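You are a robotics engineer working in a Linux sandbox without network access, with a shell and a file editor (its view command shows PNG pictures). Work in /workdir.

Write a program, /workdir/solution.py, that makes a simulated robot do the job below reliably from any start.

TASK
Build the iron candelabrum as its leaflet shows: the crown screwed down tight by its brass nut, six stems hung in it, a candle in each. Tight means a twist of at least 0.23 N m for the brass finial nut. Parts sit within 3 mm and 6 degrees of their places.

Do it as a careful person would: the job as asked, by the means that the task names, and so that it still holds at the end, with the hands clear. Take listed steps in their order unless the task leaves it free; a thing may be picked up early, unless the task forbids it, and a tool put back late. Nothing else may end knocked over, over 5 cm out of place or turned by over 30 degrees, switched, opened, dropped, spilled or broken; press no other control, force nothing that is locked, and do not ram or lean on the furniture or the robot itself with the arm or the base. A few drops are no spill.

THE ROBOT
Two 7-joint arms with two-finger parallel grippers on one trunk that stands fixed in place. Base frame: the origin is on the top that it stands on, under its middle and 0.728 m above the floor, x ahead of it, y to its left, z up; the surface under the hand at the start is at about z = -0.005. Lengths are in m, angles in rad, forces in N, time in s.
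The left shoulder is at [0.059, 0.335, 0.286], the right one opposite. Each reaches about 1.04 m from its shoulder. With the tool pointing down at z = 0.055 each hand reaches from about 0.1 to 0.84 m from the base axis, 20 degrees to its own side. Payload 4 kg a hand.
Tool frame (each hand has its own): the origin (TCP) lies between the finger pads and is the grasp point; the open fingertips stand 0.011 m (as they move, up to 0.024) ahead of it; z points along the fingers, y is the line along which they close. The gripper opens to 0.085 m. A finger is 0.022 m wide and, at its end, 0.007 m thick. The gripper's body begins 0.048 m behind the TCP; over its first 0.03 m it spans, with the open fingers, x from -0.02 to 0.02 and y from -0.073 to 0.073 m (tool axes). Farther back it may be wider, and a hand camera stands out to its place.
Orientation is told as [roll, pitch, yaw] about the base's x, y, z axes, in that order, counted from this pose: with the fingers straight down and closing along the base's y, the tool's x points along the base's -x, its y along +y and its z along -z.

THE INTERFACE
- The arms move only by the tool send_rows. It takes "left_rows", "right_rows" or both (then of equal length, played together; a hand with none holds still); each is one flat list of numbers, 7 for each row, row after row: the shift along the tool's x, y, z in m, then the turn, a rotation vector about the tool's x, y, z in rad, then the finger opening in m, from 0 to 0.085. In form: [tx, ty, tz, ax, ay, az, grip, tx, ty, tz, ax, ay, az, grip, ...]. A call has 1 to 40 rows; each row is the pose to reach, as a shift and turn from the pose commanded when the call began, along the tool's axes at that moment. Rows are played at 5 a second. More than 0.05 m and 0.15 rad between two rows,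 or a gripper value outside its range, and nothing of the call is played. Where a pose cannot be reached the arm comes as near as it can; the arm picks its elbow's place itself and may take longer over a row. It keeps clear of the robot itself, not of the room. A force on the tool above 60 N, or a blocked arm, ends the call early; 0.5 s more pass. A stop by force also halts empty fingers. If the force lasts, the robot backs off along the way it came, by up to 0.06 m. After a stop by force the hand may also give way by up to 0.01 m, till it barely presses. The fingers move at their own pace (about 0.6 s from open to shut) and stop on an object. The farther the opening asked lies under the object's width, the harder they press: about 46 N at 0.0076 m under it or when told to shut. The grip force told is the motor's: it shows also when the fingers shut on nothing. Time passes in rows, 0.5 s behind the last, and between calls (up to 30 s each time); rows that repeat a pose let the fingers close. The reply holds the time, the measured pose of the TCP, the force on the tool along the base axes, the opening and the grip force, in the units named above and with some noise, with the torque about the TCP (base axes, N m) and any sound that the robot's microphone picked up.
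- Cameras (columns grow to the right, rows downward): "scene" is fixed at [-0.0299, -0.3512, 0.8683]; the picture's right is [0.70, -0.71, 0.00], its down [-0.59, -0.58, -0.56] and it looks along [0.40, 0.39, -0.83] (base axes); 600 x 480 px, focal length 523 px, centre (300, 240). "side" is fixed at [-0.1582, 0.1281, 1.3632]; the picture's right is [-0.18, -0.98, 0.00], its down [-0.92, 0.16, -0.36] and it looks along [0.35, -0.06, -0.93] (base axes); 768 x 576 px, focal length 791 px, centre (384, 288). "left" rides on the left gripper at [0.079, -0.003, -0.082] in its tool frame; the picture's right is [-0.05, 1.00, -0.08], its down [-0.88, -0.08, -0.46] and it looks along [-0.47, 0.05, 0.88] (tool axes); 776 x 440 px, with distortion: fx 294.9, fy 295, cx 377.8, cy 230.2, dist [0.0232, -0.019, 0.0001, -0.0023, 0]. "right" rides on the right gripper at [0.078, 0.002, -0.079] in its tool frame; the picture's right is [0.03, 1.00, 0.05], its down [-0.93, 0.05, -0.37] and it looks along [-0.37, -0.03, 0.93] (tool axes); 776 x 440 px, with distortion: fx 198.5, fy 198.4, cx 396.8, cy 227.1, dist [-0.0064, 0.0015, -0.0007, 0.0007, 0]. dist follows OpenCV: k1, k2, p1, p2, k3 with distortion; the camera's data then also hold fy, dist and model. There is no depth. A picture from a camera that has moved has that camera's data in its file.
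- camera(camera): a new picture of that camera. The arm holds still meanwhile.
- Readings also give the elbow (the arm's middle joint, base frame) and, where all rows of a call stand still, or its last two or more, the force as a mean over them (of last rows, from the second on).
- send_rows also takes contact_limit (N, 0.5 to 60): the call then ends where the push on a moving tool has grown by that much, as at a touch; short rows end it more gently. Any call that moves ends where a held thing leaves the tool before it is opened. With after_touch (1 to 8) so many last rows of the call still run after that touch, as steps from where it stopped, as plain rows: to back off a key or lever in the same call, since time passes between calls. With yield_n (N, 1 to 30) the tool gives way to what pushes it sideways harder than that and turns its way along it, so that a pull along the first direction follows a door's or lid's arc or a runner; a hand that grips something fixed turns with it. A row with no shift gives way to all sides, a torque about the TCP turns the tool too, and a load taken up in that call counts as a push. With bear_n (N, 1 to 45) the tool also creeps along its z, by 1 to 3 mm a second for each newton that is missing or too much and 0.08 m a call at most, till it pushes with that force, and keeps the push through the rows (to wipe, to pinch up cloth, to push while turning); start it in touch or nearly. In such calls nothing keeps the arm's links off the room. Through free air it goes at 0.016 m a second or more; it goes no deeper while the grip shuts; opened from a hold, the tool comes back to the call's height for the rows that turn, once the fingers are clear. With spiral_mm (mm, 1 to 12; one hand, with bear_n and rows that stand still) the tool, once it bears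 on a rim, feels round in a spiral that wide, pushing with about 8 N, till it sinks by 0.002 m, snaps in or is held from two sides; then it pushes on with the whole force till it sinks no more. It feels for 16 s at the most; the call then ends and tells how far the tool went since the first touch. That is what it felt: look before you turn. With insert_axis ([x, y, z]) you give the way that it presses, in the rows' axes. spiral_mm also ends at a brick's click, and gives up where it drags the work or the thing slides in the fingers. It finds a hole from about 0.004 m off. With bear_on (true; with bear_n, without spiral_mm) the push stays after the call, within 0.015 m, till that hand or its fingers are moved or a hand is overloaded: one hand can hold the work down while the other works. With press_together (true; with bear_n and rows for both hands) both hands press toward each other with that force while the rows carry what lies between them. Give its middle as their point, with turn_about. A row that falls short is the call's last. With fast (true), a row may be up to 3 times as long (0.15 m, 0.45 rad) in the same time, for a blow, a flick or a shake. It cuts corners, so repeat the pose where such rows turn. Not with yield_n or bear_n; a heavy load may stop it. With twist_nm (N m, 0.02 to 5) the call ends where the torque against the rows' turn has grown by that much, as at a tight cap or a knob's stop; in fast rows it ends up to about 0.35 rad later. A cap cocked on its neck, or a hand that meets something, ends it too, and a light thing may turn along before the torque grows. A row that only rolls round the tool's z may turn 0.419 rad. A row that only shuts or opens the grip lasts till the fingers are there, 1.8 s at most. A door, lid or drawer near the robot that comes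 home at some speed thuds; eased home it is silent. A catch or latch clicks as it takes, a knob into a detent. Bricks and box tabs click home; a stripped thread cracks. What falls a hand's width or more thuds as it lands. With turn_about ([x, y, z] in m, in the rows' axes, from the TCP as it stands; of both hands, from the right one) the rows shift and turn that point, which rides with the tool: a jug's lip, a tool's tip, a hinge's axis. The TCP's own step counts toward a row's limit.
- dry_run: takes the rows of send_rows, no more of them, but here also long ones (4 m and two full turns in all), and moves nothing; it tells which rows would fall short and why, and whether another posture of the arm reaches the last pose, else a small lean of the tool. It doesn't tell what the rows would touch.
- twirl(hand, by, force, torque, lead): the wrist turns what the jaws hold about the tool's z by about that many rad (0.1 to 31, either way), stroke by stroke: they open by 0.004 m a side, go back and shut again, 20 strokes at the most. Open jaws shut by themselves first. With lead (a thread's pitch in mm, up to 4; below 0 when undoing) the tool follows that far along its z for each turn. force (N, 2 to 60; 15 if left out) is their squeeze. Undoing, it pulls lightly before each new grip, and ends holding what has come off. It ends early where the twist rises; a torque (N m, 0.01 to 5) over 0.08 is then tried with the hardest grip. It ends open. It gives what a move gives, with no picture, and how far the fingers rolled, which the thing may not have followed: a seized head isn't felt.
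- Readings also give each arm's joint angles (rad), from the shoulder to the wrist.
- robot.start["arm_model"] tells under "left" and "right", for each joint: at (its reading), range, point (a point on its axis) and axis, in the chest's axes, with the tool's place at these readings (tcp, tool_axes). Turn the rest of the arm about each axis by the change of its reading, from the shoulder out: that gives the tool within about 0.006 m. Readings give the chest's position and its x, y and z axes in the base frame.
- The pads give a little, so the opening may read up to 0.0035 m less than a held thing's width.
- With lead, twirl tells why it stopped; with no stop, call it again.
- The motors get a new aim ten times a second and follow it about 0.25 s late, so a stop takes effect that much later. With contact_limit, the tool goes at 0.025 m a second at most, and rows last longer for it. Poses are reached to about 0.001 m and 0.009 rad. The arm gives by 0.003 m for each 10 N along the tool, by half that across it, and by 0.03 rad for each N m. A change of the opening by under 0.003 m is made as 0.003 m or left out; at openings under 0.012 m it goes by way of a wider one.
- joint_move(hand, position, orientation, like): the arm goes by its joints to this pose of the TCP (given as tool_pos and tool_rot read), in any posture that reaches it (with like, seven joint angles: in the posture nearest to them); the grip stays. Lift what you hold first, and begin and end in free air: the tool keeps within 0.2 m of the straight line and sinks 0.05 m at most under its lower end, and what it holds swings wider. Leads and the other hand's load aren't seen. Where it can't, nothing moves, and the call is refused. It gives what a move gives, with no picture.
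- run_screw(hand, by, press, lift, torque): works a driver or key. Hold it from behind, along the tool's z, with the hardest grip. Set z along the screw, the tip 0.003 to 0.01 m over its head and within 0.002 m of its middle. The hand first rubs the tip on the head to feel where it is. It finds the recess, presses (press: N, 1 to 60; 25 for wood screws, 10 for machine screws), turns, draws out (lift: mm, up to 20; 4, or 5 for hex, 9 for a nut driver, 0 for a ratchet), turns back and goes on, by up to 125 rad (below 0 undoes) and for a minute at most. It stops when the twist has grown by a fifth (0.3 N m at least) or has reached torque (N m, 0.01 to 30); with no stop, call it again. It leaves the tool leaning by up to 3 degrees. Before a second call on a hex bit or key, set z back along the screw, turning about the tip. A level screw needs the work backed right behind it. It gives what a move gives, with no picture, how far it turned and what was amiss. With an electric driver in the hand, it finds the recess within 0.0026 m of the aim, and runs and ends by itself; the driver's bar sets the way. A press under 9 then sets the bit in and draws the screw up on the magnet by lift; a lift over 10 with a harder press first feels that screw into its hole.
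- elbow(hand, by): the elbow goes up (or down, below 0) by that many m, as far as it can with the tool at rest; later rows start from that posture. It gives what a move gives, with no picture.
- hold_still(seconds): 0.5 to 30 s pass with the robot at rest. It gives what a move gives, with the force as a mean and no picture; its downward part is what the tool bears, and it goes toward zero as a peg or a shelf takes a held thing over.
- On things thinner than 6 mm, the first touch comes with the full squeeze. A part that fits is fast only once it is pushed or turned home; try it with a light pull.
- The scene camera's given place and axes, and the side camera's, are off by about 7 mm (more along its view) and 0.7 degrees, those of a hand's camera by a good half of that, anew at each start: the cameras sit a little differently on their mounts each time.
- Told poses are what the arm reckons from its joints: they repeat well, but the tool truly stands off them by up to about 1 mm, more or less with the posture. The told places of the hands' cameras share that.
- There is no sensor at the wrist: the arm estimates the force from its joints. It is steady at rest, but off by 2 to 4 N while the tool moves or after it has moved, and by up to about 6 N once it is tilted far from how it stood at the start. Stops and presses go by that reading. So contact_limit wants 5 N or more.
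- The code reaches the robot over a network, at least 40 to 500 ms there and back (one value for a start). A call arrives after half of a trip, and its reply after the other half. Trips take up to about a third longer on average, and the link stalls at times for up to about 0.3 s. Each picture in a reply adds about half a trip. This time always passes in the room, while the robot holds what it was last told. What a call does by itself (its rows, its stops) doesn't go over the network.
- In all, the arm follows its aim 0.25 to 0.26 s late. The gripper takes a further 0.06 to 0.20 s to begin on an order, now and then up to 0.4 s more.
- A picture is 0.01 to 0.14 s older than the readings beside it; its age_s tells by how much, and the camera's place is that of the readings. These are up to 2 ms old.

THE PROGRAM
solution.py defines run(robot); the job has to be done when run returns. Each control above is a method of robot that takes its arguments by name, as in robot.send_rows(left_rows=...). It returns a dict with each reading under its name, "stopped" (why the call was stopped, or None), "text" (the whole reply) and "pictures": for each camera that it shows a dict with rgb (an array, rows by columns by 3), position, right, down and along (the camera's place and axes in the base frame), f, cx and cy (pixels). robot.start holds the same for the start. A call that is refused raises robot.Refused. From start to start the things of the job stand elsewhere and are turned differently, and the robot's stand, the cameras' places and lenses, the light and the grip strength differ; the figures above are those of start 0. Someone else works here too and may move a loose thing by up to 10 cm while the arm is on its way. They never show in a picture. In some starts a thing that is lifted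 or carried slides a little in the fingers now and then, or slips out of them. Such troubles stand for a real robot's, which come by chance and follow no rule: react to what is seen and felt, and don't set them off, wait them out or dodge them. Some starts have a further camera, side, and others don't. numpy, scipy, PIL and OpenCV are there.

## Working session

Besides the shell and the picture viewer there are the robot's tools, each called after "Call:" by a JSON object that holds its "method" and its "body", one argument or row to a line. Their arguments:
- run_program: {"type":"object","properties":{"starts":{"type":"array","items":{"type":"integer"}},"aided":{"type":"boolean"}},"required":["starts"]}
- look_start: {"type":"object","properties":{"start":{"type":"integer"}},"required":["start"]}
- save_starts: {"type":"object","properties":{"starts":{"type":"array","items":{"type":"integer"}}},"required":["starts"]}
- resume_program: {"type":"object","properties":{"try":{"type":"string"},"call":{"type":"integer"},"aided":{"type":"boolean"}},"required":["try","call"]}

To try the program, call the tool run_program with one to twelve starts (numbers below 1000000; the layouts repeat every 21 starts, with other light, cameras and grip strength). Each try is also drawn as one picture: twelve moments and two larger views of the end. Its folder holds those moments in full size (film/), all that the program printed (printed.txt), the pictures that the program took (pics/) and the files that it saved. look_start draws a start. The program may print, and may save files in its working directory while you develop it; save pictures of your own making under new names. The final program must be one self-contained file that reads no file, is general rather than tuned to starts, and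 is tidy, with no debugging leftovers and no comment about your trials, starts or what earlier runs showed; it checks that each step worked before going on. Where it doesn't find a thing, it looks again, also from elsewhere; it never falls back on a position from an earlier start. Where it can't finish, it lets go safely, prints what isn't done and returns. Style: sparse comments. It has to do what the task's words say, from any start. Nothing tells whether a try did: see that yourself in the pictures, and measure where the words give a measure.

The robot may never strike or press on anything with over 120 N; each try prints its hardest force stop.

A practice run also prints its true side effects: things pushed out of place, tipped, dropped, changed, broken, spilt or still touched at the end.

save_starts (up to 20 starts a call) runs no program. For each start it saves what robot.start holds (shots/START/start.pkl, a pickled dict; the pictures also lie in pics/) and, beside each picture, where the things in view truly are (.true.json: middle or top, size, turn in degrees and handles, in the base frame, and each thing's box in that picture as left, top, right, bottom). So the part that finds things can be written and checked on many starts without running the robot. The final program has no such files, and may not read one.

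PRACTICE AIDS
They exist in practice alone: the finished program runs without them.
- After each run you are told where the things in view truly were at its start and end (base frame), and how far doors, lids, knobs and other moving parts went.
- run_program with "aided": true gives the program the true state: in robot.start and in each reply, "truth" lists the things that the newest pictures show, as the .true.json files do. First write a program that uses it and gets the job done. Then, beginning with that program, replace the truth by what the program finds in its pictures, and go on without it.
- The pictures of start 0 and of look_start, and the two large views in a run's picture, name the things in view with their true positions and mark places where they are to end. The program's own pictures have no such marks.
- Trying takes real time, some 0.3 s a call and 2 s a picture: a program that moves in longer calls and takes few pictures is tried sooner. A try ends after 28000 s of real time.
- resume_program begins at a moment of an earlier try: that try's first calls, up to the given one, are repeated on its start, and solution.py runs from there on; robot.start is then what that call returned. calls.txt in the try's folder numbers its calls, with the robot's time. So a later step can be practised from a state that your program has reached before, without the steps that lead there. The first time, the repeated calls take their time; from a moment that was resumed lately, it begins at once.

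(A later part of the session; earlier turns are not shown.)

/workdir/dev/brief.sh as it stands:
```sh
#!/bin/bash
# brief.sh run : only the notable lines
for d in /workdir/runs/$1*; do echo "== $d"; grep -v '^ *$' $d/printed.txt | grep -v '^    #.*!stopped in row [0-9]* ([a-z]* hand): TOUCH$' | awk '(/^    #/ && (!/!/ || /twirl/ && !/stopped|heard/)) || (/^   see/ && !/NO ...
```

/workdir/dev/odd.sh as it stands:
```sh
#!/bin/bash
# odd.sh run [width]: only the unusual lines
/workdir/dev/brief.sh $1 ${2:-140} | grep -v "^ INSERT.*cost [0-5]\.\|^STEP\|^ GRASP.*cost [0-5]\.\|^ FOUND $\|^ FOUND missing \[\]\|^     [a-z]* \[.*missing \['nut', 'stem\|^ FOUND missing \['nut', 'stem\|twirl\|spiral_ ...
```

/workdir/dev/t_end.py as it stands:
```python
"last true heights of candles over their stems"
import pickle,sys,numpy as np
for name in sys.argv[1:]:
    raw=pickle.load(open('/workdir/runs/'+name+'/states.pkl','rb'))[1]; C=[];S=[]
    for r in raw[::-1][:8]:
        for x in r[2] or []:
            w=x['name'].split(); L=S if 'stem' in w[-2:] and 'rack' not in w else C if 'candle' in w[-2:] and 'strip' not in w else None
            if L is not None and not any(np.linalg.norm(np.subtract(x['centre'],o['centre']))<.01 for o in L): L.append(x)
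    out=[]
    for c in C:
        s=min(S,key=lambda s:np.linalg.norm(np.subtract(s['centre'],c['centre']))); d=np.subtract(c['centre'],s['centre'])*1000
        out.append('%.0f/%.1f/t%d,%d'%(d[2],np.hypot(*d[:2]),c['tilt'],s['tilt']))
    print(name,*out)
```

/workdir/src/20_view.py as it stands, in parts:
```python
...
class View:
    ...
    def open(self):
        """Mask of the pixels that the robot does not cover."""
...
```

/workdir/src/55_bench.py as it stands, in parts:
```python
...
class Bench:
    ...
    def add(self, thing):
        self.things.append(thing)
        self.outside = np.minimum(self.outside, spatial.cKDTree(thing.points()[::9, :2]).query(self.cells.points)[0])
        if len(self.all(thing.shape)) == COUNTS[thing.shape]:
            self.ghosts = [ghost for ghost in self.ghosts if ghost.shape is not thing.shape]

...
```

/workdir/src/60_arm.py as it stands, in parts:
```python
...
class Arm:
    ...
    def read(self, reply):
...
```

Call:
{"method": "run_program", "body": {
  "starts": [64,72,46,33,35,23,24,26],
  "aided": true
}}

```text
start 64: the program ran to its end; ended at 1253 s after 505 calls; force stops 0; side effects: none; picture: runs/029_start64/film.png
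truly, at the start (base frame, m): candelabrum foot middle [0.194, -0.205, 0.065], turned 105.0 degrees; iron crown ring middle [0.222, 0.076, 0.01], turned -109.0 degrees; iron candle stem middle [0.407, -0.431, 0.063], turned -89.0 degrees; thin dinner candle middle [0.287, -0.395, 0.045], turned -89.0 degrees; iron candle stem middle [0.409, -0.496, 0.063], turned -89.0 degrees; thin dinner candle middle [0.288, -0.44, 0.045], turned -89.0 degrees; iron candle stem middle [0.41, -0.561, 0.063], turned -89.0 degrees; thin dinner candle middle [0.289, -0.486, 0.045], turned -89.0 degrees; iron candle stem middle [0.484, -0.39, 0.063], turned -155.0 degrees; thin dinner candle middle [0.29, -0.531, 0.045], turned -89.0 degrees; iron candle stem middle [0.474, -0.495, 0.063], turned -89.0 degrees; thin dinner candle middle [0.291, -0.576, 0.045], turned -89.0 degrees; iron candle stem middle [0.562, -0.589, 0.014], turned 38.0 degrees; thin dinner candle middle [0.291, -0.621, 0.045], turned -89.0 degrees; brass finial nut middle [0.389, -0.246, 0.012], turned 175.0 degrees; candelabrum leaflet middle [0.535, -0.143, 0.132], turned -88.0 degrees
truly, at the end (base frame, m): candelabrum foot middle [0.194, -0.205, 0.065], turned 105.0 degrees; iron crown ring middle [0.195, -0.205, 0.123], turned -91.0 degrees; iron candle stem middle [0.284, -0.258, 0.104], turned -46.0 degrees; thin dinner candle middle [0.284, -0.259, 0.178], turned -60.0 degrees; iron candle stem middle [0.105, -0.153, 0.104], turned -31.0 degrees; thin dinner candle middle [0.193, -0.309, 0.178], turned -121.0 degrees; iron candle stem middle [0.105, -0.256, 0.104], turned -120.0 degrees; thin dinner candle middle [0.287, -0.154, 0.178], turned -120.0 degrees; iron candle stem middle [0.286, -0.154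, 0.104], turned -110.0 degrees; thin dinner candle middle [0.196, -0.102, 0.178], turned 15.0 degrees; iron candle stem middle [0.196, -0.102, 0.104], turned -1.0 degrees; thin dinner candle middle [0.105, -0.153, 0.178], turned 30.0 degrees; iron candle stem middle [0.194, -0.309, 0.104], turned 173.0 degrees; thin dinner candle middle [0.105, -0.255, 0.178], turned -16.0 degrees; brass finial nut middle [0.194, -0.205, 0.142], turned 9.0 degrees; framed grape picture middle [0.131, -0.625, 0.074], turned -165.0 degrees

start 72: the program ran to its end; ended at 1328 s after 527 calls; force stops 0; side effects: none; picture: runs/029_start72/film.png
truly, at the start (base frame, m): candelabrum foot middle [0.409, 0.077, 0.063], turned -79.0 degrees; iron crown ring middle [0.341, 0.391, 0.006], turned 66.0 degrees; iron candle stem middle [0.399, -0.105, 0.061], turned -96.0 degrees; thin dinner candle middle [0.277, -0.053, 0.042], turned -96.0 degrees; iron candle stem middle [0.392, -0.172, 0.061], turned -96.0 degrees; thin dinner candle middle [0.272, -0.1, 0.042], turned -96.0 degrees; iron candle stem middle [0.385, -0.239, 0.061], turned -96.0 degrees; thin dinner candle middle [0.268, -0.146, 0.042], turned -96.0 degrees; iron candle stem middle [0.466, -0.112, 0.061], turned -96.0 degrees; thin dinner candle middle [0.263, -0.193, 0.042], turned -96.0 degrees; iron candle stem middle [0.564, -0.151, 0.01], turned -106.0 degrees; thin dinner candle middle [0.258, -0.239, 0.042], turned -96.0 degrees; iron candle stem middle [0.547, -0.239, 0.01], turned -119.0 degrees; thin dinner candle middle [0.253, -0.286, 0.042], turned -96.0 degrees; brass finial nut middle [0.184, 0.155, 0.008], turned -23.0 degrees; candelabrum leaflet middle [0.639, 0.117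, 0.125], turned -97.0 degrees
truly, at the end (base frame, m): candelabrum foot middle [0.409, 0.077, 0.063], turned -80.0 degrees; iron crown ring middle [0.41, 0.076, 0.123], turned 60.0 degrees; iron candle stem middle [0.517, 0.075, 0.103], turned -31.0 degrees; thin dinner candle middle [0.355, -0.017, 0.18], turned -90.0 degrees; iron candle stem middle [0.302, 0.077, 0.103], turned -140.0 degrees; thin dinner candle middle [0.463, -0.018, 0.18], turned -86.0 degrees; iron candle stem middle [0.357, 0.17, 0.103], turned -120.0 degrees; thin dinner candle middle [0.301, 0.077, 0.18], turned -90.0 degrees; iron candle stem middle [0.355, -0.017, 0.103], turned -46.0 degrees; thin dinner candle middle [0.518, 0.075, 0.18], turned -61.0 degrees; iron candle stem middle [0.462, -0.017, 0.103], turned -133.0 degrees; thin dinner candle middle [0.464, 0.169, 0.18], turned -45.0 degrees; iron candle stem middle [0.464, 0.169, 0.103], turned -179.0 degrees; thin dinner candle middle [0.357, 0.17, 0.18], turned -105.0 degrees; brass finial nut middle [0.409, 0.077, 0.142], turned -77.0 degrees; turned oak post middle [0.003, -0.62, 0.061], turned -96.0 degrees

start 46: the program ran to its end; ended at 1233 s after 465 calls; force stops 0; side effects: none; picture: runs/029_start46/film.png
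truly, at the start (base frame, m): candelabrum foot middle [0.393, 0.165, 0.071], turned -106.0 degrees; iron crown ring middle [0.274, 0.521, 0.01], turned 33.0 degrees; iron candle stem middle [0.441, -0.012, 0.068], turned -84.0 degrees; thin dinner candle middle [0.306, 0.016, 0.048], turned -84.0 degrees; iron candle stem middle [0.448, -0.083, 0.068], turned -84.0 degrees; thin dinner candle middle [0.311, -0.033, 0.048], turned -84.0 degrees; iron candle stem middle [0.446, -0.2, 0.068], turned 126.0 degrees; thin dinner candle middle [0.316, -0.082, 0.048], turned -84.0 degrees; iron candle stem middle [0.609, -0.01, 0.014], turned -130.0 degrees; thin dinner candle middle [0.321, -0.131, 0.048], turned -84.0 degrees; iron candle stem middle [0.519, -0.076, 0.068], turned -84.0 degrees; thin dinner candle middle [0.326, -0.181, 0.048], turned -84.0 degrees; iron candle stem middle [0.607, -0.153, 0.014], turned 139.0 degrees; thin dinner candle middle [0.331, -0.23, 0.048], turned -84.0 degrees; brass finial nut middle [0.327, 0.305, 0.012], turned 46.0 degrees; candelabrum leaflet middle [0.63, 0.34, 0.143], turned -86.0 degrees
truly, at the end (base frame, m): candelabrum foot middle [0.388, 0.166, 0.071], turned -111.0 degrees; iron crown ring middle [0.387, 0.165, 0.134], turned 25.0 degrees; iron candle stem middle [0.294, 0.232, 0.113], turned -80.0 degrees; thin dinner candle middle [0.284, 0.117, 0.194], turned -81.0 degrees; iron candle stem middle [0.492, 0.212, 0.113], turned -36.0 degrees; thin dinner candle middle [0.377, 0.053, 0.194], turned -65.0 degrees; iron candle stem middle [0.284, 0.117, 0.113], turned 180.0 degrees; thin dinner candle middle [0.481, 0.099, 0.194], turned -51.0 degrees; iron candle stem middle [0.399, 0.278, 0.113], turned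 168.0 degrees; thin dinner candle middle [0.492, 0.212, 0.194], turned -35.0 degrees; iron candle stem middle [0.481, 0.099, 0.113], turned -96.0 degrees; thin dinner candle middle [0.398, 0.278, 0.194], turned -5.0 degrees; iron candle stem middle [0.377, 0.053, 0.113], turned -162.0 degrees; thin dinner candle middle [0.294, 0.232, 0.194], turned -80.0 degrees; brass finial nut middle [0.388, 0.166, 0.154], turned 111.0 degrees; turned oak post middle [0.138, -0.561, 0.068], turned -84.0 degrees

start 33: the program ran to its end; ended at 1251 s after 493 calls; force stops 0; side effects: none; picture: runs/029_start33/film.png
truly, at the start (base frame, m): candelabrum foot middle [0.292, -0.113, 0.065], turned -88.0 degrees; iron crown ring middle [0.206, 0.161, 0.008], turned -177.0 degrees; iron candle stem middle [0.406, -0.299, 0.062], turned -88.0 degrees; thin dinner candle middle [0.277, -0.263, 0.044], turned -88.0 degrees; iron candle stem middle [0.408, -0.366, 0.062], turned -88.0 degrees; thin dinner candle middle [0.279, -0.309, 0.044], turned -88.0 degrees; iron candle stem middle [0.337, -0.467, 0.023], turned -100.0 degrees; thin dinner candle middle [0.28, -0.356, 0.044], turned -88.0 degrees; iron candle stem middle [0.569, -0.31, 0.011], turned 27.0 degrees; thin dinner candle middle [0.282, -0.403, 0.044], turned -88.0 degrees; iron candle stem middle [0.475, -0.363, 0.062], turned -88.0 degrees; thin dinner candle middle [0.207, -0.41, 0.004], turned 8.0 degrees; iron candle stem middle [0.477, -0.431, 0.062], turned -88.0 degrees; thin dinner candle middle [0.285, -0.496, 0.044], turned -88.0 degrees; brass finial nut middle [0.322, 0.01, 0.009], turned -26.0 degrees; candelabrum leaflet middle [0.544, 0.019, 0.122], turned -81.0 degrees
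truly, at the end (base frame, m): candelabrum foot middle [0.292, -0.113, 0.065], turned -88.0 degrees; iron crown ring middle [0.292, -0.113, 0.124], turned 180.0 degrees; iron candle stem middle [0.4, -0.114, 0.104], turned -75.0 degrees; thin dinner candle middle [0.346, -0.206, 0.181], turned -90.0 degrees; iron candle stem middle [0.346, -0.021, 0.104], turned -11.0 degrees; thin dinner candle middle [0.239, -0.207, 0.181], turned -89.0 degrees; iron candle stem middle [0.185, -0.113, 0.104], turned 17.0 degrees; thin dinner candle middle [0.4, -0.114, 0.181], turned -45.0 degrees; iron candle stem middle [0.346, -0.206, 0.104], turned -177.0 degrees; thin dinner candle middle [0.185, -0.114, 0.181], turned -90.0 degrees; iron candle stem middle [0.239, -0.02, 0.104], turned -15.0 degrees; thin dinner candle middle [0.239, -0.021, 0.181], turned 123.0 degrees; iron candle stem middle [0.238, -0.206, 0.104], turned -104.0 degrees; thin dinner candle middle [0.347, -0.021, 0.181], turned -90.0 degrees; brass finial nut middle [0.292, -0.113, 0.144], turned -99.0 degrees; turned oak post middle [0.108, -0.719, 0.048], turned -88.0 degrees

start 35: the program ran to its end; ended at 1105 s after 428 calls; force stops 0; side effects: none; picture: runs/029_start35/film.png
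truly, at the start (base frame, m): candelabrum foot middle [0.335, 0.074, 0.065], turned 8.0 degrees; iron crown ring middle [0.334, 0.434, 0.006], turned -74.0 degrees; iron candle stem middle [0.343, -0.075, 0.062], turned -94.0 degrees; thin dinner candle middle [0.216, -0.026, 0.043], turned -94.0 degrees; iron candle stem middle [0.338, -0.143, 0.062], turned -94.0 degrees; thin dinner candle middle [0.212, -0.073, 0.043], turned -94.0 degrees; iron candle stem middle [0.334, -0.212, 0.062], turned -94.0 degrees; thin dinner candle middle [0.209, -0.121, 0.043], turned -94.0 degrees; iron candle stem middle [0.411, -0.079, 0.062], turned -94.0 degrees; thin dinner candle middle [0.206, -0.169, 0.043], turned -94.0 degrees; iron candle stem middle [0.497, -0.145, 0.01], turned -125.0 degrees; thin dinner candle middle [0.203, -0.216, 0.043], turned -94.0 degrees; iron candle stem middle [0.478, -0.255, 0.01], turned -129.0 degrees; thin dinner candle middle [0.2, -0.264, 0.043], turned -94.0 degrees; brass finial nut middle [0.123, 0.232, 0.008], turned -52.0 degrees; small red wine bottle middle [0.169, -0.499, 0.024], turned 86.0 degrees
truly, at the end (base frame, m): candelabrum foot middle [0.336, 0.075, 0.065], turned 7.0 degrees; iron crown ring middle [0.336, 0.075, 0.125], turned -111.0 degrees; iron candle stem middle [0.228, 0.057, 0.105], turned -65.0 degrees; thin dinner candle middle [0.228, 0.056, 0.183], turned -80.0 degrees; iron candle stem middle [0.445, 0.092, 0.105], turned -51.0 degrees; thin dinner candle middle [0.297, -0.028, 0.183], turned -81.0 degrees; iron candle stem middle [0.297, -0.027, 0.105], turned -36.0 degrees; thin dinner candle middle [0.406, -0.01, 0.183], turned -59.0 degrees; iron candle stem middle [0.267, 0.16, 0.105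], turned -66.0 degrees; thin dinner candle middle [0.445, 0.092, 0.183], turned -51.0 degrees; iron candle stem middle [0.406, -0.009, 0.105], turned 8.0 degrees; thin dinner candle middle [0.375, 0.178, 0.183], turned -81.0 degrees; iron candle stem middle [0.375, 0.178, 0.105], turned 115.0 degrees; thin dinner candle middle [0.267, 0.16, 0.183], turned -66.0 degrees; brass finial nut middle [0.336, 0.075, 0.145], turned 39.0 degrees; turned oak post middle [-0.045, -0.617, 0.063], turned -94.0 degrees

start 23: the program ran to its end; ended at 1070 s after 465 calls; force stops 0; side effects: none; picture: runs/029_start23/film.png
truly, at the start (base frame, m): candelabrum foot middle [0.292, -0.224, 0.063], turned 144.0 degrees; iron crown ring middle [0.245, 0.088, 0.007], turned -22.0 degrees; iron candle stem middle [0.377, -0.36, 0.06], turned -86.0 degrees; thin dinner candle middle [0.26, -0.329, 0.043], turned -86.0 degrees; iron candle stem middle [0.381, -0.426, 0.06], turned -86.0 degrees; thin dinner candle middle [0.263, -0.374, 0.043], turned -86.0 degrees; iron candle stem middle [0.386, -0.491, 0.06], turned -86.0 degrees; thin dinner candle middle [0.266, -0.42, 0.043], turned -86.0 degrees; iron candle stem middle [0.442, -0.356, 0.06], turned -86.0 degrees; thin dinner candle middle [0.269, -0.465, 0.043], turned -86.0 degrees; iron candle stem middle [0.447, -0.422, 0.06], turned -86.0 degrees; thin dinner candle middle [0.272, -0.511, 0.043], turned -86.0 degrees; iron candle stem middle [0.451, -0.487, 0.06], turned -86.0 degrees; thin dinner candle middle [0.275, -0.556, 0.043], turned -86.0 degrees; brass finial nut middle [0.233, -0.049, 0.009], turned -10.0 degrees; candelabrum leaflet middle [0.494, -0.08, 0.114], turned -86.0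 degrees
truly, at the end (base frame, m): candelabrum foot middle [0.314, -0.19, 0.063], turned 144.0 degrees; iron crown ring middle [0.315, -0.19, 0.121], turned 30.0 degrees; iron candle stem middle [0.405, -0.242, 0.101], turned -75.0 degrees; thin dinner candle middle [0.225, -0.242, 0.176], turned -60.0 degrees; iron candle stem middle [0.315, -0.086, 0.101], turned -15.0 degrees; thin dinner candle middle [0.406, -0.243, 0.176], turned -60.0 degrees; iron candle stem middle [0.224, -0.138, 0.101], turned 15.0 degrees; thin dinner candle middle [0.315, -0.295, 0.176], turned -105.0 degrees; iron candle stem middle [0.406, -0.137, 0.101], turned -15.0 degrees; thin dinner candle middle [0.406, -0.138, 0.176], turned -75.0 degrees; iron candle stem middle [0.315, -0.295, 0.101], turned -30.0 degrees; thin dinner candle middle [0.315, -0.086, 0.176], turned -45.0 degrees; iron candle stem middle [0.224, -0.242, 0.101], turned -135.0 degrees; thin dinner candle middle [0.224, -0.138, 0.176], turned -75.0 degrees; brass finial nut middle [0.314, -0.19, 0.14], turned 119.0 degrees; turned oak post middle [0.082, -0.78, 0.07], turned -86.0 degrees

start 24: the program ran to its end; ended at 1192 s after 505 calls; force stops 0; side effects: none; picture: runs/029_start24/film.png
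truly, at the start (base frame, m): candelabrum foot middle [0.305, 0.04, 0.059], turned 68.0 degrees; iron crown ring middle [0.3, 0.368, 0.004], turned -169.0 degrees; iron candle stem middle [0.375, -0.138, 0.056], turned -92.0 degrees; thin dinner candle middle [0.263, -0.096, 0.039], turned -92.0 degrees; iron candle stem middle [0.373, -0.202, 0.056], turned -92.0 degrees; thin dinner candle middle [0.262, -0.141, 0.039], turned -92.0 degrees; iron candle stem middle [0.371, -0.267, 0.056], turned -92.0 degrees; thin dinner candle middle [0.26, -0.186, 0.039], turned -92.0 degrees; iron candle stem middle [0.509, -0.156, 0.007], turned -167.0 degrees; thin dinner candle middle [0.259, -0.231, 0.039], turned -92.0 degrees; iron candle stem middle [0.51, -0.224, 0.007], turned -106.0 degrees; thin dinner candle middle [0.258, -0.276, 0.039], turned -92.0 degrees; iron candle stem middle [0.436, -0.269, 0.056], turned -92.0 degrees; thin dinner candle middle [0.256, -0.32, 0.039], turned -92.0 degrees; brass finial nut middle [0.218, 0.201, 0.005], turned 70.0 degrees; candelabrum leaflet middle [0.556, 0.119, 0.118], turned -94.0 degrees
truly, at the end (base frame, m): candelabrum foot middle [0.305, 0.04, 0.059], turned 68.0 degrees; iron crown ring middle [0.305, 0.04, 0.116], turned -140.0 degrees; iron candle stem middle [0.402, 0.004, 0.097], turned -76.0 degrees; thin dinner candle middle [0.323, -0.062, 0.171], turned -96.0 degrees; iron candle stem middle [0.384, 0.106, 0.097], turned -48.0 degrees; thin dinner candle middle [0.226, -0.027, 0.171], turned -80.0 degrees; iron candle stem middle [0.226, -0.026, 0.097], turned -30.0 degrees; thin dinner candle middle [0.402, 0.004, 0.171], turned -66.0 degrees; iron candle stem middle [0.323, -0.062, 0.097],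 turned 101.0 degrees; thin dinner candle middle [0.385, 0.106, 0.171], turned -50.0 degrees; iron candle stem middle [0.287, 0.142, 0.097], turned 34.0 degrees; thin dinner candle middle [0.208, 0.074, 0.171], turned -80.0 degrees; iron candle stem middle [0.208, 0.076, 0.097], turned -78.0 degrees; thin dinner candle middle [0.288, 0.141, 0.171], turned -20.0 degrees; brass finial nut middle [0.305, 0.04, 0.135], turned -6.0 degrees; framed grape picture middle [0.099, 0.541, 0.069], turned -144.0 degrees

start 26: the program ran to its end; ended at 1180 s after 477 calls; force stops 0; side effects: none; picture: runs/029_start26/film.png
truly, at the start (base frame, m): candelabrum foot middle [0.284, 0.1, 0.071], turned 39.0 degrees; iron crown ring middle [0.337, 0.433, 0.012], turned -103.0 degrees; iron candle stem middle [0.341, -0.085, 0.068], turned -93.0 degrees; thin dinner candle middle [0.218, -0.036, 0.049], turned -93.0 degrees; iron candle stem middle [0.337, -0.153, 0.068], turned -93.0 degrees; thin dinner candle middle [0.215, -0.084, 0.049], turned -93.0 degrees; iron candle stem middle [0.333, -0.222, 0.068], turned -93.0 degrees; thin dinner candle middle [0.213, -0.132, 0.049], turned -93.0 degrees; iron candle stem middle [0.52, -0.101, 0.016], turned -54.0 degrees; thin dinner candle middle [0.21, -0.18, 0.049], turned -93.0 degrees; iron candle stem middle [0.522, -0.178, 0.016], turned -66.0 degrees; thin dinner candle middle [0.207, -0.227, 0.049], turned -93.0 degrees; iron candle stem middle [0.454, -0.253, 0.016], turned -154.0 degrees; thin dinner candle middle [0.204, -0.275, 0.049], turned -93.0 degrees; brass finial nut middle [0.25, 0.262, 0.014], turned -60.0 degrees; opened syrah bottle middle [0.594, -0.276, 0.162], turned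 119.0 degrees
truly, at the end (base frame, m): candelabrum foot middle [0.284, 0.1, 0.071], turned 39.0 degrees; iron crown ring middle [0.285, 0.1, 0.131], turned -120.0 degrees; iron candle stem middle [0.229, 0.004, 0.111], turned -45.0 degrees; thin dinner candle middle [0.229, 0.004, 0.19], turned -108.0 degrees; iron candle stem middle [0.395, 0.099, 0.111], turned -86.0 degrees; thin dinner candle middle [0.339, 0.004, 0.19], turned -75.0 degrees; iron candle stem middle [0.23, 0.195, 0.111], turned 15.0 degrees; thin dinner candle middle [0.395, 0.1, 0.19], turned -60.0 degrees; iron candle stem middle [0.339, 0.004, 0.111], turned 163.0 degrees; thin dinner candle middle [0.174, 0.099, 0.19], turned -90.0 degrees; iron candle stem middle [0.34, 0.196, 0.111], turned 129.0 degrees; thin dinner candle middle [0.34, 0.196, 0.19], turned -45.0 degrees; iron candle stem middle [0.174, 0.1, 0.111], turned -144.0 degrees; thin dinner candle middle [0.23, 0.195, 0.19], turned 14.0 degrees; brass finial nut middle [0.284, 0.1, 0.151], turned -27.0 degrees; turned oak post middle [-0.05, -0.561, 0.095], turned -93.0 degrees
```

```bash
cd /workdir && for d in runs/029_*; do n=$(basename $d); echo "== $n"; dev/odd.sh $n 130 | grep -v "^ ROUTE\|^ GRASP\|^ INSERT" | head -14; done; python dev/t_end.py $(cd runs; ls -d 029*) | cut -c1-95; grep -c "bear_n=20" runs/029*/printed.txt | grep -v ":0"; grep -c "bear_n=3" runs/029*/printed.txt | grep -v ":0"; grep -c spiral_mm runs/029*/printed.txt
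```

```text
== 029_start23
== /workdir/runs/029_start23
    #1 send_ l t1 [535.5 -93.4 343.5] F [ 1. -2. -1.] w85.1 !left hand out of reach, approached as far as the arm can: row 3 (row 
      2  SLOW jump by 1.0
The candelabrum is built.
END t1070 cpu64 calls 465 pics 112
== 029_start24
== /workdir/runs/029_start24
the stem has moved in the fingers
  askew stem [303.0 237.5 45.7] t74.4 m 0.51 0.39 0.52 0.59  TRUE [2.0 -0.3 2.4] t71
 INSPECTED stem [305.0 237.2 48.6] t73.6 slid [2.7 0.1 -2.4] m 0.13 0.13 0.13  TRUE [-0.2 1.2 -1.2] t70
The candelabrum is built.
END t1192 cpu88 calls 505 pics 123
== 029_start26
== /workdir/runs/029_start26
   see stem [284.4 271.9 2.2] t75.6 moved [4.0 0.1 0.6] m0.18 n1 NOT SEEN  TRUE [12.6 -1.0 -0.9] t76
the stem is not where it should be
The candelabrum is built.
END t1180 cpu80 calls 477 pics 118
== 029_start33
== /workdir/runs/029_start33
 SLOW jump by 1.1
The candelabrum is built.
END t1251 cpu80 calls 493 pics 124
== 029_start35
== /workdir/runs/029_start35
The candelabrum is built.
END t1104 cpu65 calls 428 pics 105
== 029_start46
== /workdir/runs/029_start46
The candelabrum is built.
END t1233 cpu73 calls 465 pics 116
== 029_start64
== /workdir/runs/029_start64
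     candle [286.5 -395.0 2.8] t0.4 m0.58 missing ['stem'] hints ['[460.2 -586.4 55.7]']
 FOUND missing ['stem'] hints ['[544.9 -572.0 8.9]']
   see crown [221.4 74.4 -2.9] t0.0 moved [0.2 0.0 0.2] m0.23 n2 NOT SEEN  TRUE [58.6 -0.4 0.4] t0
the crown is not where it should be
  REFUSED joint_move it found no way there; nothing moved {'hand': 'right', 'position': [0.278, 0.177, 0.395], 'orientation': [-0.
 SLOW jump by 1.0
The candelabrum is built.
END t1253 cpu94 calls 504 pics 124
== 029_start72
== /workdir/runs/029_start72
    #74 send_ l t174 [400.2 432.0 98.8] F [-0.  0.  0.] w0.0 contact_limit=15 !stopped in row 16 (left hand): the held thing left 
the crown slipped out of the left hand
    #324 send_ r t915 [184.0 168.9 66.9] F [-1.  0. -1.] w0.0 contact_limit=15 !stopped in row 7 (right hand): the held thing left
the stem slipped out of the right hand
The candelabrum is built.
END t1328 cpu93 calls 527 pics 127
029_start23 75/1.0/t0,0 75/1.4/t0,0 75/0.0/t0,0 75/1.0/t1,0 75/0.0/t1,0 75/0.0/t1,0 107/1.4/t1,
029_start24 74/0.0/t0,0 74/1.0/t2,0 74/0.0/t1,0 74/1.0/t1,0 74/2.0/t3,0 74/1.4/t3,0 105/1.0/t1,
029_start26 79/0.0/t0,0 79/0.0/t0,0 79/1.0/t0,0 79/1.0/t0,0 79/0.0/t0,0 79/0.0/t1,0 111/0.0/t1,
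029_start33 77/0.0/t1,0 77/1.4/t0,0 77/0.0/t1,0 77/1.0/t1,0 77/1.0/t2,0 77/1.0/t1,0 109/1.0/t1,
029_start35 78/1.0/t0,0 78/1.0/t0,0 78/1.0/t0,0 78/0.0/t0,0 78/0.0/t1,0 78/0.0/t0,0 110/1.0/t1,
029_start46 81/0.0/t0,0 81/0.0/t0,0 81/0.0/t0,0 81/0.0/t1,0 81/1.0/t1,0 81/0.0/t0,0 114/1.0/t0,
029_start64 74/1.0/t0,0 74/1.0/t0,0 74/1.0/t0,0 74/0.0/t1,0 74/0.0/t0,0 74/1.0/t1,0 106/1.0/t0,
029_start72 77/0.0/t0,0 77/1.4/t0,0 77/1.0/t0,0 77/1.0/t0,0 77/0.0/t0,0 77/0.0/t0,0 109/1.0/t1,
runs/029_start24/printed.txt:6
runs/029_start33/printed.txt:1
runs/029_start46/printed.txt:2
runs/029_start23/printed.txt:0
runs/029_start24/printed.txt:6
runs/029_start26/printed.txt:1
runs/029_start33/printed.txt:2
runs/029_start35/printed.txt:1
runs/029_start46/printed.txt:3
runs/029_start64/printed.txt:0
runs/029_start72/printed.txt:2
```

```bash
cd /workdir && grep -h -A19 "INSERT candle" runs/029_start24/printed.txt | grep "INSERT\|send_\|inserted\|see candle\|held" | grep -v "contact_limit=7\|w3[0-9]" | cut -c1-125 | head -72; head -4 runs/029_start23/printed.txt | cut -c1-260
```

```text
 INSERT candle [323.1 -62.5 129.2] t0.3 left cost 0.3 lean 14 w18/36 way [-0.1 0.1 23.8]
   held candle [323.3 -61.5 178.7] t0.2 slid [0.7 -0.6 0.4] m 0.56 0.57 0.57  TRUE [-0.5 0.5 -0.3] t1
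   held candle [322.7 -61.2 160.3] t0.5 slid [-0.1 -0.0 0.1] m 0.61 0.61 0.61  TRUE [-0.1 0.2 0.1] t1
    #340 send_ l t830 [321.8 -66.6 224.8] F [ 2. -0.  2.] w18.0 contact_limit=6 !stopped in row 8 (left hand): TOUCH
    #341 send_ l t848 [320.9 -67.1 219.9] F [ 0. -2.  6.] w18.0 bear_n=6 spiral_mm=3.5 !the left tool went since the first to
    #342 send_ l t849 [321.4 -66.9 219.9] F [ 0. -3.  6.] w18.0
    #343 send_ l t852 [321.8 -66.9 219.7] F [-1. -2. 11.] w18.0 bear_n=11
    #344 send_ l t854 [322.1 -67.0 207.8] F [-2. -0. 17.] w18.0 bear_n=20
   held candle [323.9 -62.1 128.1] t0.1 slid [0.0 -0.2 0.0] m 0.57 0.58 0.57  TRUE [-0.9 0.1 0.3] t0
   inserted, off [0.0 -0.8 -1.3]
   see candle [324.4 -61.6 129.5] t0.3 moved [0.5 -0.3 0.0] m0.79 n1   TRUE [-1.2 -0.3 -1.1] t0
 INSERT candle [226.0 -27.2 129.5] t0.2 left cost 0.4 lean 0 w18/36 way [0.1 0.0 23.8]
   held candle [226.3 -26.8 179.4] t0.3 slid [0.1 0.6 0.1] m 0.68 0.69 0.69  TRUE [-0.6 0.9 -1.0] t1
   held candle [225.2 -28.2 159.6] t0.5 slid [-0.5 -0.2 -0.1] m 0.67 0.68 0.68  TRUE [-0.5 0.3 -0.2] t1
    #369 send_ l t894 [226.0 -27.8 222.9] F [-1.  0.  2.] w18.0 contact_limit=6 !stopped in row 8 (left hand): TOUCH
    #370 send_ l t912 [226.2 -27.6 216.6] F [-1. -0.  4.] w18.0 bear_n=6 spiral_mm=3.5 !the left tool went since the first to
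    #371 send_ l t912 [226.3 -27.8 216.5] F [-0. -1.  4.] w18.0
    #372 send_ l t916 [226.4 -28.1 216.2] F [-1.  1. 10.] w18.0 bear_n=11
    #373 send_ l t918 [226.5 -28.0 206.2] F [-1.  2. 19.] w18.0 bear_n=20
   held candle [226.9 -28.3 128.5] t0.3 slid [0.0 -0.3 0.0] m 0.57 0.59 0.59  TRUE [-0.7 0.5 -0.1] t2
   inserted, off [0.4 -0.4 -1.0]
   see candle [226.8 -28.2 129.4] t0.6 moved [0.4 -0.3 -0.1] m0.75 n1   TRUE [-0.8 1.6 -1.0] t2
 INSERT candle [403.1 3.3 129.4] t0.3 left cost 0.5 lean 0 w18/36 way [0.1 -0.0 23.8]
   held candle [403.1 3.8 179.3] t0.3 slid [-0.3 -0.3 -0.0] m 0.67 0.67 0.67  TRUE [-1.1 0.4 -0.9] t0
   held candle [403.8 2.9 159.7] t0.3 slid [-0.0 0.0 -0.2] m 0.69 0.69 0.69  TRUE [-0.8 -0.1 -0.3] t0
    #396 send_ l t950 [404.7 2.8 222.8] F [ 0. -0.  1.] w18.0 contact_limit=6 !stopped in row 9 (left hand): TOUCH
    #397 send_ l t967 [403.3 2.9 216.1] F [ 3. -3.  4.] w18.0 bear_n=6 spiral_mm=3.5 !the left tool went since the first touc
    #398 send_ l t968 [403.8 3.2 216.1] F [ 2. -2.  4.] w18.0
    #399 send_ l t971 [404.1 3.0 214.5] F [ 0. -1. 11.] w18.0 bear_n=11
    #400 send_ l t974 [403.5 3.1 206.4] F [-2.  0. 20.] w18.0 bear_n=20
   held candle [403.2 2.7 128.7] t0.2 slid [0.6 -0.0 0.3] m 0.54 0.55 0.51  TRUE [-1.3 1.3 -0.3] t1
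   inserted, off [-0.7 -0.9 -0.7]
   see candle [403.0 2.9 129.4] t0.3 moved [-0.8 -0.7 -0.0] m0.66 n1   TRUE [-1.2 1.3 -1.0] t1
 INSERT candle [384.9 105.6 129.5] t0.4 left cost 0.8 lean 0 w18/36 way [0.2 0.1 23.8]
   held candle [385.5 104.9 178.6] t0.7 slid [0.4 0.2 -0.1] m 0.56 0.56 0.56  TRUE [-0.7 -0.4 -0.2] t1
   held candle [385.4 106.4 161.8] t0.2 slid [0.1 -0.2 0.0] m 0.60 0.61 0.58  TRUE [-0.3 -0.2 -0.4] t0
    #423 send_ l t1009 [385.2 105.3 222.2] F [-0.  0. -0.] w18.0 contact_limit=6 !stopped in row 8 (left hand): TOUCH
    #424 send_ l t1026 [385.7 105.2 216.8] F [0. 0. 7.] w18.0 bear_n=6 spiral_mm=3.5 !the left tool went since the first touc
    #425 send_ l t1027 [385.7 105.2 216.8] F [ 1. -2.  7.] w18.0
    #426 send_ l t1030 [385.7 105.0 216.7] F [ 0. -0. 11.] w18.0 bear_n=11
    #427 send_ l t1033 [385.9 104.9 206.1] F [-1.  0. 19.] w18.0 bear_n=20
   held candle [386.4 104.7 128.3] t0.4 slid [0.6 -0.0 0.2] m 0.60 0.59 0.60  TRUE [-1.1 0.2 0.1] t1
   inserted, off [0.8 -0.8 -1.3]
   see candle [385.9 105.2 129.4] t0.5 moved [0.3 -0.3 -0.1] m0.64 n1   TRUE [-1.1 1.1 -1.0] t1
 INSERT candle [208.4 74.7 129.4] t0.3 left cost 1.2 lean 0 w18/36 way [0.1 -0.0 23.8]
   held candle [208.4 74.0 179.8] t1.0 slid [0.7 0.9 0.2] m 0.56 0.56 0.56  TRUE [-0.1 -0.3 -0.4] t1
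   held candle [208.2 73.4 159.6] t0.2 slid [0.3 0.3 0.1] m 0.61 0.61 0.61  TRUE [-0.2 0.5 -0.2] t0
    #449 send_ l t1065 [208.7 73.5 221.7] F [-1. -1. -1.] w18.0 contact_limit=6 !stopped in row 9 (left hand): TOUCH
    #450 send_ l t1082 [209.2 73.0 216.9] F [-1. -3.  6.] w18.0 bear_n=6 spiral_mm=3.5 !the left tool went since the first to
    #451 send_ l t1083 [209.0 72.8 216.9] F [-1. -4.  6.] w18.0
    #452 send_ l t1086 [208.9 72.9 216.8] F [-1. -3. 10.] w18.0 bear_n=11
    #453 send_ l t1089 [208.8 73.5 205.9] F [-1. -1. 18.] w18.0 bear_n=20
   held candle [209.9 73.1 127.9] t0.8 slid [0.4 -0.9 0.2] m 0.54 0.54 0.55  TRUE [-0.3 0.8 0.6] t3
   inserted, off [1.2 -0.7 -1.7]
   see candle [209.2 73.4 129.3] t1.4 moved [0.5 -0.4 -0.2] m0.60 n1   TRUE [-1.0 1.6 -0.9] t3
 INSERT candle [287.5 141.3 128.4] t0.4 left cost 1.6 lean 0 w18/36 way [-0.1 0.2 23.8]
   held candle [286.8 142.0 178.1] t0.4 slid [-0.5 0.4 0.1] m 0.43 0.41 0.44  TRUE [-1.0 -0.3 -0.7] t1
   held candle [287.7 141.4 159.5] t0.6 slid [0.0 0.7 0.0] m 0.57 0.57 0.57  TRUE [-0.1 0.7 -0.1] t1
    #476 send_ l t1124 [289.1 140.6 222.6] F [-2. -1.  1.] w17.6 contact_limit=6 !stopped in row 8 (left hand): TOUCH
    #477 send_ l t1141 [289.2 139.4 213.9] F [0. 0. 7.] w17.6 bear_n=6 spiral_mm=3.5 !the left tool went since the first touc
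    #478 send_ l t1142 [289.4 139.6 213.8] F [ 2. -2.  6.] w17.6
    #479 send_ l t1145 [289.4 139.6 213.1] F [ 1. -1. 10.] w17.6 bear_n=11
    #480 send_ l t1148 [289.6 139.5 206.1] F [-0. -0. 21.] w17.6 bear_n=20
   held candle [291.1 138.2 128.5] t1.0 slid [1.6 -1.0 0.4] m 0.50 0.50 0.53  TRUE [-1.5 2.3 -0.1] t3
   inserted, off [2.4 -3.2 -0.2]
   see candle [289.0 140.7 128.5] t1.6 moved [0.4 -0.7 -0.3] m0.58 n1   TRUE [-1.3 1.4 -0.0] t3
    #486 send_ l t1154 [289.4 139.6 280.6] F [-0.  1. -1.] w84.8
    #1 send_ l t1 [535.5 -93.4 343.5] F [ 1. -2. -1.] w85.1 !left hand out of reach, approached as far as the arm can: row 3 (row 3: joint 4, 6 at its end (1 is at the shoulder); short by 0.029 m and 0.0 rad)
    #2 send_ r t3 [382.6 -507.1 400.2] F [ 2. -1. -0.] w85.1
    #3 joint l t6 [420.2 17.2 462.8] F [ 0. -2. -1.] w85.1
    #4 joint l t9 [280.2 200.0 409.6] F [ 1. -1. -0.] w85.1
```

```bash
cd /workdir && cat src/00_base.py src/10_kin.py; sed -n 58,90p src/15_hand.py; cat src/20_view.py
```

```text
"""Builds the iron candelabrum: crown, brass nut, six stems, six candles."""
import copy
import functools
import itertools
from dataclasses import dataclass

import cv2
import numpy as np
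from scipy import fft, ndimage, optimize, spatial
from scipy.sparse import csgraph
from scipy.spatial.transform import Rotation

EX, EY, EZ = np.eye(3)
TOOL_DOWN = np.diag([-1.0, 1.0, -1.0])
WIDE = 0.085


# ---------------------------------------------------------------- geometry

def norm(v):
    return np.linalg.norm(v, axis=-1)


def unit(v):
    v = np.asarray(v, float)
    return v / np.maximum(norm(v), 1e-12)[..., None]


def rot(vector):
    return cv2.Rodrigues(np.asarray(vector, float))[0]


def rotvec(R):
    return Rotation.from_matrix(R).as_rotvec()


def pose(R=np.eye(3), p=(0, 0, 0)):
    T = np.eye(4)
    T[:3, :3], T[:3, 3] = R, p
    return T


def inverse(T):
    return np.linalg.inv(T)


def carry(T, points):
    return np.asarray(points) @ T[:3, :3].T + T[:3, 3]


def shifted(T, by):
    return pose(T[:3, :3], T[:3, 3] + by)


def turned(T, vector, about):
    R = rot(vector)
    return pose(R @ T[:3, :3], about + R @ (T[:3, 3] - about))


def between(A, B, share):
    turn = rotvec(A[:3, :3].T @ B[:3, :3])
    return pose(A[:3, :3] @ rot(turn * share), A[:3, 3] + share * (B[:3, 3] - A[:3, 3]))


def apart(A, B):
    return norm(A[:3, 3] - B[:3, 3]), norm(rotvec(A[:3, :3].T @ B[:3, :3]))


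def heading(angle):
    return np.stack([np.cos(angle), np.sin(angle), np.zeros_like(angle)], -1)


def wrap(angle):
    return (angle + np.pi) % (2 * np.pi) - np.pi


def angle_of(a, b):
    return float(np.arccos(np.clip(unit(a) @ unit(b), -1, 1)))


def swing(a, b):
    """Rotation vector of the shortest turn that takes direction a to b."""
    normal = np.cross(a, b)
    if norm(normal) < 1e-9:
        normal = np.cross(a, EX if abs(a[0]) < 0.9 else EY)
    return unit(normal) * angle_of(a, b)


def along_axis(axis, p):
    return pose(rot(swing(EZ, unit(axis))), p)


def voxels(points, size):
    cells = np.floor(points / size).astype(np.int64) + 2 ** 15
    return points[np.unique(cells @ (2 ** 32, 2 ** 16, 1), return_index=True)[1]]


def tool_down(p, yaw):
    return pose(rot(EZ * yaw) @ TOOL_DOWN, p)


def from_readings(position, angles):
    return pose(Rotation.from_euler('xyz', angles).as_matrix() @ TOOL_DOWN, position)


def as_angles(T):
    R = T[:3, :3] @ TOOL_DOWN
    return [float(np.arctan2(R[2, 1], R[2, 2])), float(-np.arcsin(np.clip(R[2, 0], -1, 1))),
            float(np.arctan2(R[1, 0], R[0, 0]))]


# ---------------------------------------------------------------- arm kinematics

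def turns_about(axis, angles):
    K = np.cross(np.eye(3), axis)
    angles = np.asarray(angles)[..., None, None]
    return np.eye(3) + np.sin(angles) * K + (1 - np.cos(angles)) * (K @ K)


class Chain:
    """One arm, from the model that the robot tells."""

    def __init__(self, model, chest):
        self.axes, self.points = [], []
        back = chest.copy()
        for axis, point, at in zip(unit(model['axis']), np.array(model['point']), model['at']):
            self.axes.append(back[:3, :3] @ axis)
            self.points.append(carry(back, point))
            back = back @ turned(np.eye(4), -at * axis, point)
        self.home = back @ pose(np.array(model['tool_axes']).T, model['tcp'])
        self.low, self.high = np.array(model['range']).T
        self.signs = np.sign(np.sum(self.axes, axis=1))
        self.shoulder = np.array([*self.points[0][:2], self.points[1][2]])
        self.upper, self.fore, self.hand = np.diff([p[2] for p in self.points[1::2]] + [self.home[2, 3]])

    def forward(self, q):
        """Tool poses, joint places and joint axes for an array of postures."""
        q = np.asarray(q)
        R, p = np.broadcast_to(np.eye(3), q.shape[:-1] + (3, 3)), np.zeros(q.shape[:-1] + (3,))
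        places, axes = [], []
        for j, (axis, point) in enumerate(zip(self.axes, self.points)):
            places.append(R @ point + p)
            axes.append(R @ axis)
            R = R @ turns_about(axis, q[..., j])
            p = places[-1] - R @ point
        T = np.zeros(q.shape[:-1] + (4, 4))
        T[..., :3, :3], T[..., :3, 3], T[..., 3, 3] = R, p, 1
        return T @ self.home, np.stack(places, -2), np.stack(axes, -2)

    def margin(self, q):
        return np.minimum(q - self.low, self.high - q)

    def postures(self, T, swivels=(0, -0.4, 0.4, -0.8, 0.8)):
        """Rough postures that put the tool at T, with the elbow swung by these angles from its top."""
        reach = T[:3, 3] - self.hand * T[:3, 2] - self.shoulder
        span = norm(reach)
        bend = (span ** 2 - self.upper ** 2 - self.fore ** 2) / (2 * self.upper * self.fore)
        if abs(bend) >= 1:
            return np.zeros((0, 7))
        q4, out = np.arccos(bend), reach / span
        top = unit(EZ - out[2] * out)
        swivels = np.asarray(swivels, float)[:, None]
        side = np.cos(swivels) * top + np.sin(swivels) * np.cross(out, top)
        lift = np.arctan2(self.fore * np.sin(q4), self.upper + self.fore * bend)
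        z, y = np.cos(lift) * out + np.sin(lift) * side, np.cross(side, out)
        upper = np.stack([np.cross(y, z), y, z], -1)
        wrist = np.swapaxes(upper @ rot(EY * q4), 1, 2) @ T[:3, :3] @ self.home[:3, :3].T

        def zyz(R, s):
            return np.stack([np.arctan2(s * R[:, 1, 2], s * R[:, 0, 2]), s * np.arccos(np.clip(R[:, 2, 2], -1, 1)),
                             np.arctan2(s * R[:, 2, 1], -s * R[:, 2, 0])], -1)

        q = self.signs * np.vstack([np.hstack([zyz(upper, a), np.full((len(z), 1), q4), zyz(wrist, b)])
                                    for a in (1, -1) for b in (1, -1)])
        return q[self.margin(q).min(axis=1) > 0]

    def solve(self, T, q):
        """The posture next to q that puts the tool at T, or None."""
        for _ in range(12):
            now, places, axes = self.forward(q)
            error = np.r_[T[:3, 3] - now[:3, 3], 0.3 * cv2.Rodrigues(T[:3, :3] @ now[:3, :3].T)[0].ravel()]
            if norm(error) < 3e-4:
                return q
            J = np.hstack([np.cross(axes, now[:3, 3] - places), 0.3 * axes]).T
            step = J.T @ np.linalg.solve(J @ J.T + 1e-5 * np.eye(6), error)
            q = q + step * min(1, 0.4 / abs(step).max())
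        return None


def hand_balls(opening):
    w, tip = opening / 2, fingertip(opening)
    half = [beads((x, w + 0.004, tip - 0.004), (x, w + 0.004, tip - 0.032), 0.004) for x in (-0.007, 0, 0.007)]
    half += [[(x, w + y, tip, 0) for x in (-0.011, 0.011) for y in (0, 0.007)],
             beads((0, w + 0.007, tip - 0.018), (0, w + 0.010, tip - 0.034), 0.007)]
    for x in (-0.01, 0.01):
        half += [beads((x, w + 0.010, tip - 0.044), (x, 0.014, -0.078), 0.0105),
                 beads((x, w + 0.022, tip - 0.050), (x, *knuckle(opening)), 0.0105)]
    half = np.vstack(half + [[(0, 0.016, -0.092, 0.03)]])
    return np.vstack([half, half * (1, -1, 1, 1), beads((0, 0, -0.12), (0, 0, -0.31), 0.047), CAMERA_BALLS])


CAMERA_BALLS = np.array([(0.083, 0, -0.096, 0.025), (0.055, 0, -0.11, 0.022),
                         (0.058, 0.025, -0.158, 0.025), (0.058, -0.025, -0.158, 0.025)])
MAST_BALLS = np.vstack([beads((0, 0, 0), (0, 0, 0.08), 0.05), beads((0.055, 0, 0.105), (-0.09, 0, 0.115), 0.038),
                        beads((-0.02, 0, 0.15), (-0.166, 0, 0.736), 0.025), beads((-0.166, 0, 0.736), (-0.18, 0, 0.93), 0.05),
                        beads((-0.1, -0.07, 0.83), (-0.1, 0.07, 0.83), 0.065)])
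BALL_SKIN = unit([v for v in itertools.product((-1, 0, 1), repeat=3) if any(v)])


def arm_balls(places):
    """Balls along the upper arm (the first eight) and the forearm, from the places of the joints."""
    shares = np.linspace(0.38, 1, 8)[:, None], np.linspace(0.125, 1, 8)[:, None]
    centres = np.concatenate([places[..., None, j, :] * (1 - s) + places[..., None, j + 2, :] * s
                              for j, s in zip((1, 3), shares)], -2)
    radii = np.array([0.05] * 5 + [0.065] * 4 + [0.05] * 7)[:, None]
    return np.concatenate([centres, np.broadcast_to(radii, centres.shape[:-1] + (1,))], -1)


# ---------------------------------------------------------------- pictures

class Mount:
    """How a camera truly sits, as a correction of its told pose, and the tone in which it shows iron."""

    def __init__(self):
        self.fix, self.iron = np.zeros(6), np.array([3.7, 0.17, 0.27])


class View:
    """A picture from a hand's camera; tool and opening tell how the hand stood, body where the rest of the robot was."""

    def __init__(self, picture, mount, tool=None, opening=WIDE, body=MAST_BALLS):
        self.rgb = np.ascontiguousarray(picture['rgb'], np.uint8)
        self.size = self.rgb.shape[1::-1]
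        u, _, vt = np.linalg.svd(np.array([picture[k] for k in ('right', 'down', 'along')], float).T)
        self.told = pose(u @ vt, picture['position'])
        self.f = np.array([picture['f'], picture.get('fy', picture['f'])], float)
        self.centre = np.array([picture['cx'], picture['cy']], float) - 0.5
        self.dist = np.array(picture.get('dist', np.zeros(5)), float)
        self.mount, self.tool, self.opening, self.body = mount, tool, opening, body
        self.refresh()

    def refresh(self):
        self.T = self.told @ pose(rot(self.mount.fix[3:]), self.mount.fix[:3])
        self.eye, self.ahead = self.T[:3, 3], unit(self.T[:3, 2] - 0.2 * self.T[:3, 1])
        self._open = None

    def project(self, points):
        """Pixels of the points, far outside the picture for those that the lens cannot see."""
        local = (np.asarray(points) - self.eye) @ self.T[:3, :3]
        depth = np.maximum(local[..., 2], 1e-4)
        x, y = local[..., 0] / depth, local[..., 1] / depth
        k1, k2, p1, p2, k3 = self.dist
        widest = 1.08 * norm((np.abs(self.centre - np.divide(self.size, 2)) + np.divide(self.size, 2)) / self.f) ** 2
        r2 = x * x + y * y
        near = r2 < widest
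        r2 = np.minimum(r2, widest)
        gain = 1 + r2 * (k1 + r2 * (k2 + r2 * k3)) + 2 * (p1 * y + p2 * x) * near
        return np.clip(np.stack([x * gain + p2 * r2, y * gain + p1 * r2], -1) * self.f + self.centre, -9000, 9000)

    def local_rays(self, pixels):
        K = np.array([[self.f[0], 0, self.centre[0]], [0, self.f[1], self.centre[1]], [0, 0, 1]])
        flat = cv2.undistortPointsIter(np.asarray(pixels, float).reshape(-1, 1, 2), K, self.dist, None, None,
                                       (cv2.TERM_CRITERIA_COUNT, 25, 0)).reshape(-1, 2)
        return unit(np.c_[flat, np.ones(len(flat))])

    def rays(self, pixels):
        return self.local_rays(pixels) @ self.T[:3, :3].T

    @property
    def open(self):
        """Mask of the pixels that the robot does not cover."""
        if self._open is None:
            mask = np.ones(self.size[::-1], np.uint8)
            own = [] if self.tool is None else [carry(self.tool, b) for b in finger_blocks(self.opening) + [PALM]]
            for points in own + [ball[:3] + 1.2 * ball[3] * BALL_SKIN for ball in self.body]:
                points = points[(points - self.eye) @ self.T[:3, 2] > 0.005]
                if len(points) > 2:
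                    cv2.fillConvexPoly(mask, cv2.convexHull(self.project(points).astype(np.int32)), 0)
            self._open = cv2.erode(mask, np.ones((5, 5), np.uint8), borderValue=0)
        return self._open

    def smooth(self):
        return cv2.GaussianBlur(self.rgb.astype(np.float32), (0, 0), 0.7)

    def sees(self, pixels):
        return sample(self.open, pixels, cv2.INTER_NEAREST) > 0


def sample(image, pixels, method=cv2.INTER_LINEAR):
    flat = pixels.reshape(-1, 2).astype(np.float32)
    count = len(flat)
    flat = np.pad(flat, ((0, 512 - count % 512), (0, 0))).reshape(-1, 512, 2)
    values = cv2.remap(image, flat, None, method).reshape(-1, *image.shape[2:])[:count]
    return values.reshape(pixels.shape[:-1] + image.shape[2:])


def meet(a, u, b, v):
    """Distances along the rays a + s u and b + t v to where they pass closest."""
    uv, gap = np.sum(u * v, -1), b - a
    ug, vg = np.sum(u * gap, -1), np.sum(v * gap, -1)
    det = np.maximum(1 - uv ** 2, 1e-9)
    return (ug - uv * vg) / det, (uv * ug - vg) / det
```

```bash
cd /workdir && cat src/*.py > /tmp/final.py && python - <<'EOF'
import ast,re,collections
s=open('/tmp/final.py').read(); t=ast.parse(s)
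words=collections.Counter(re.findall(r'[A-Za-z_]\w*',s))
names=set()
for n in ast.walk(t):
    if isinstance(n,(ast.FunctionDef,ast.ClassDef)): names.add(n.name)
    if isinstance(n,ast.Name) and isinstance(n.ctx,ast.Store): names.add(n.id)
    if isinstance(n,ast.Attribute) and isinstance(n.ctx,ast.Store): names.add(n.attr)
    if isinstance(n,ast.alias): names.add(n.asname or n.name)
print('once:',[n for n in names if words[n]<2])
for f in ast.walk(t):
    if isinstance(f,ast.FunctionDef):
        loads={n.id for n in ast.walk(f) if isinstance(n,ast.Name) and isinstance(n.ctx,ast.Load)}
        un=[a.arg for a in f.args.args if a.arg not in loads and a.arg!='self']+[n.id for n in ast.walk(f) if isinstance(n,ast.Name) and isinstance(n.ctx,ast.Store) and n.id not in loads and n.id!='_']
        if un: print(f.name,un)
print('longest line',max(map(len,s.split('\n'))),'over 140:',sum(len(l)>140 for l in s.split('\n')))
EOF
grep -n "#" /tmp/final.py | grep -v "# -----" | cut -c1-170; grep -n "print(\|open(\|truth\|pickle" /tmp/final.py | cut -c1-150
```

```text
once: ['wrap', 'RING_TOP']
longest line 161 over 140: 16
533:# Nominal measures of the kit; one size factor, found in the pictures, scales them all.
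558:# What carries each part and where: in the kit, and in the finished candelabrum.
562:# How far each part goes down from where it first meets its seat.
658:                # The errors within a picture go together, so many edges tell little more than a few.
877:# The outline by which each is found, its height, and the turns to try.
935:# Each material's tone beside that of iron, how its hue goes with its brightness, and its spread.
950:        # Wax may have the colour of the table, but shows as a bright ridge.
999:# Pairs of spots just inside and just outside each shape's outline, as (radius, height) in mm, and the height of its bulk.
1082:# How much the colour counts beside the edges.
1374:# Shoulder and elbow angles that keep the hand high and near its own base.
1381:    # A load may swing in the fingers.
1698:    # Tool places (x, y to the hand's own side), yaw and forward pitch in degrees.
1832:            # Its rings fit however it is turned.
1964:# Well above the 0.23 N m that count as tight, since the arm only estimates the twist; lower if the pads slip.
1966:# Forces, each used while the part is short of its seat by more than the length beside it.
2118:                # Its push fit would keep the tilt that the spiral leaves.
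2264:            # Eyes that a tilted hand can reach are kept for the stems that lie.
2375:        # The wrist needs room to roll: neither close to its shoulder nor far from it.
327:    def open(self):
1775:                print(trouble)
2446:                print(trouble)
2459:                print(trouble)
2469:            print(trouble)
2476:    print('Not done: ' + '; '.join(builder.undone()) if builder.undone() else 'The candelabrum is built.')
```

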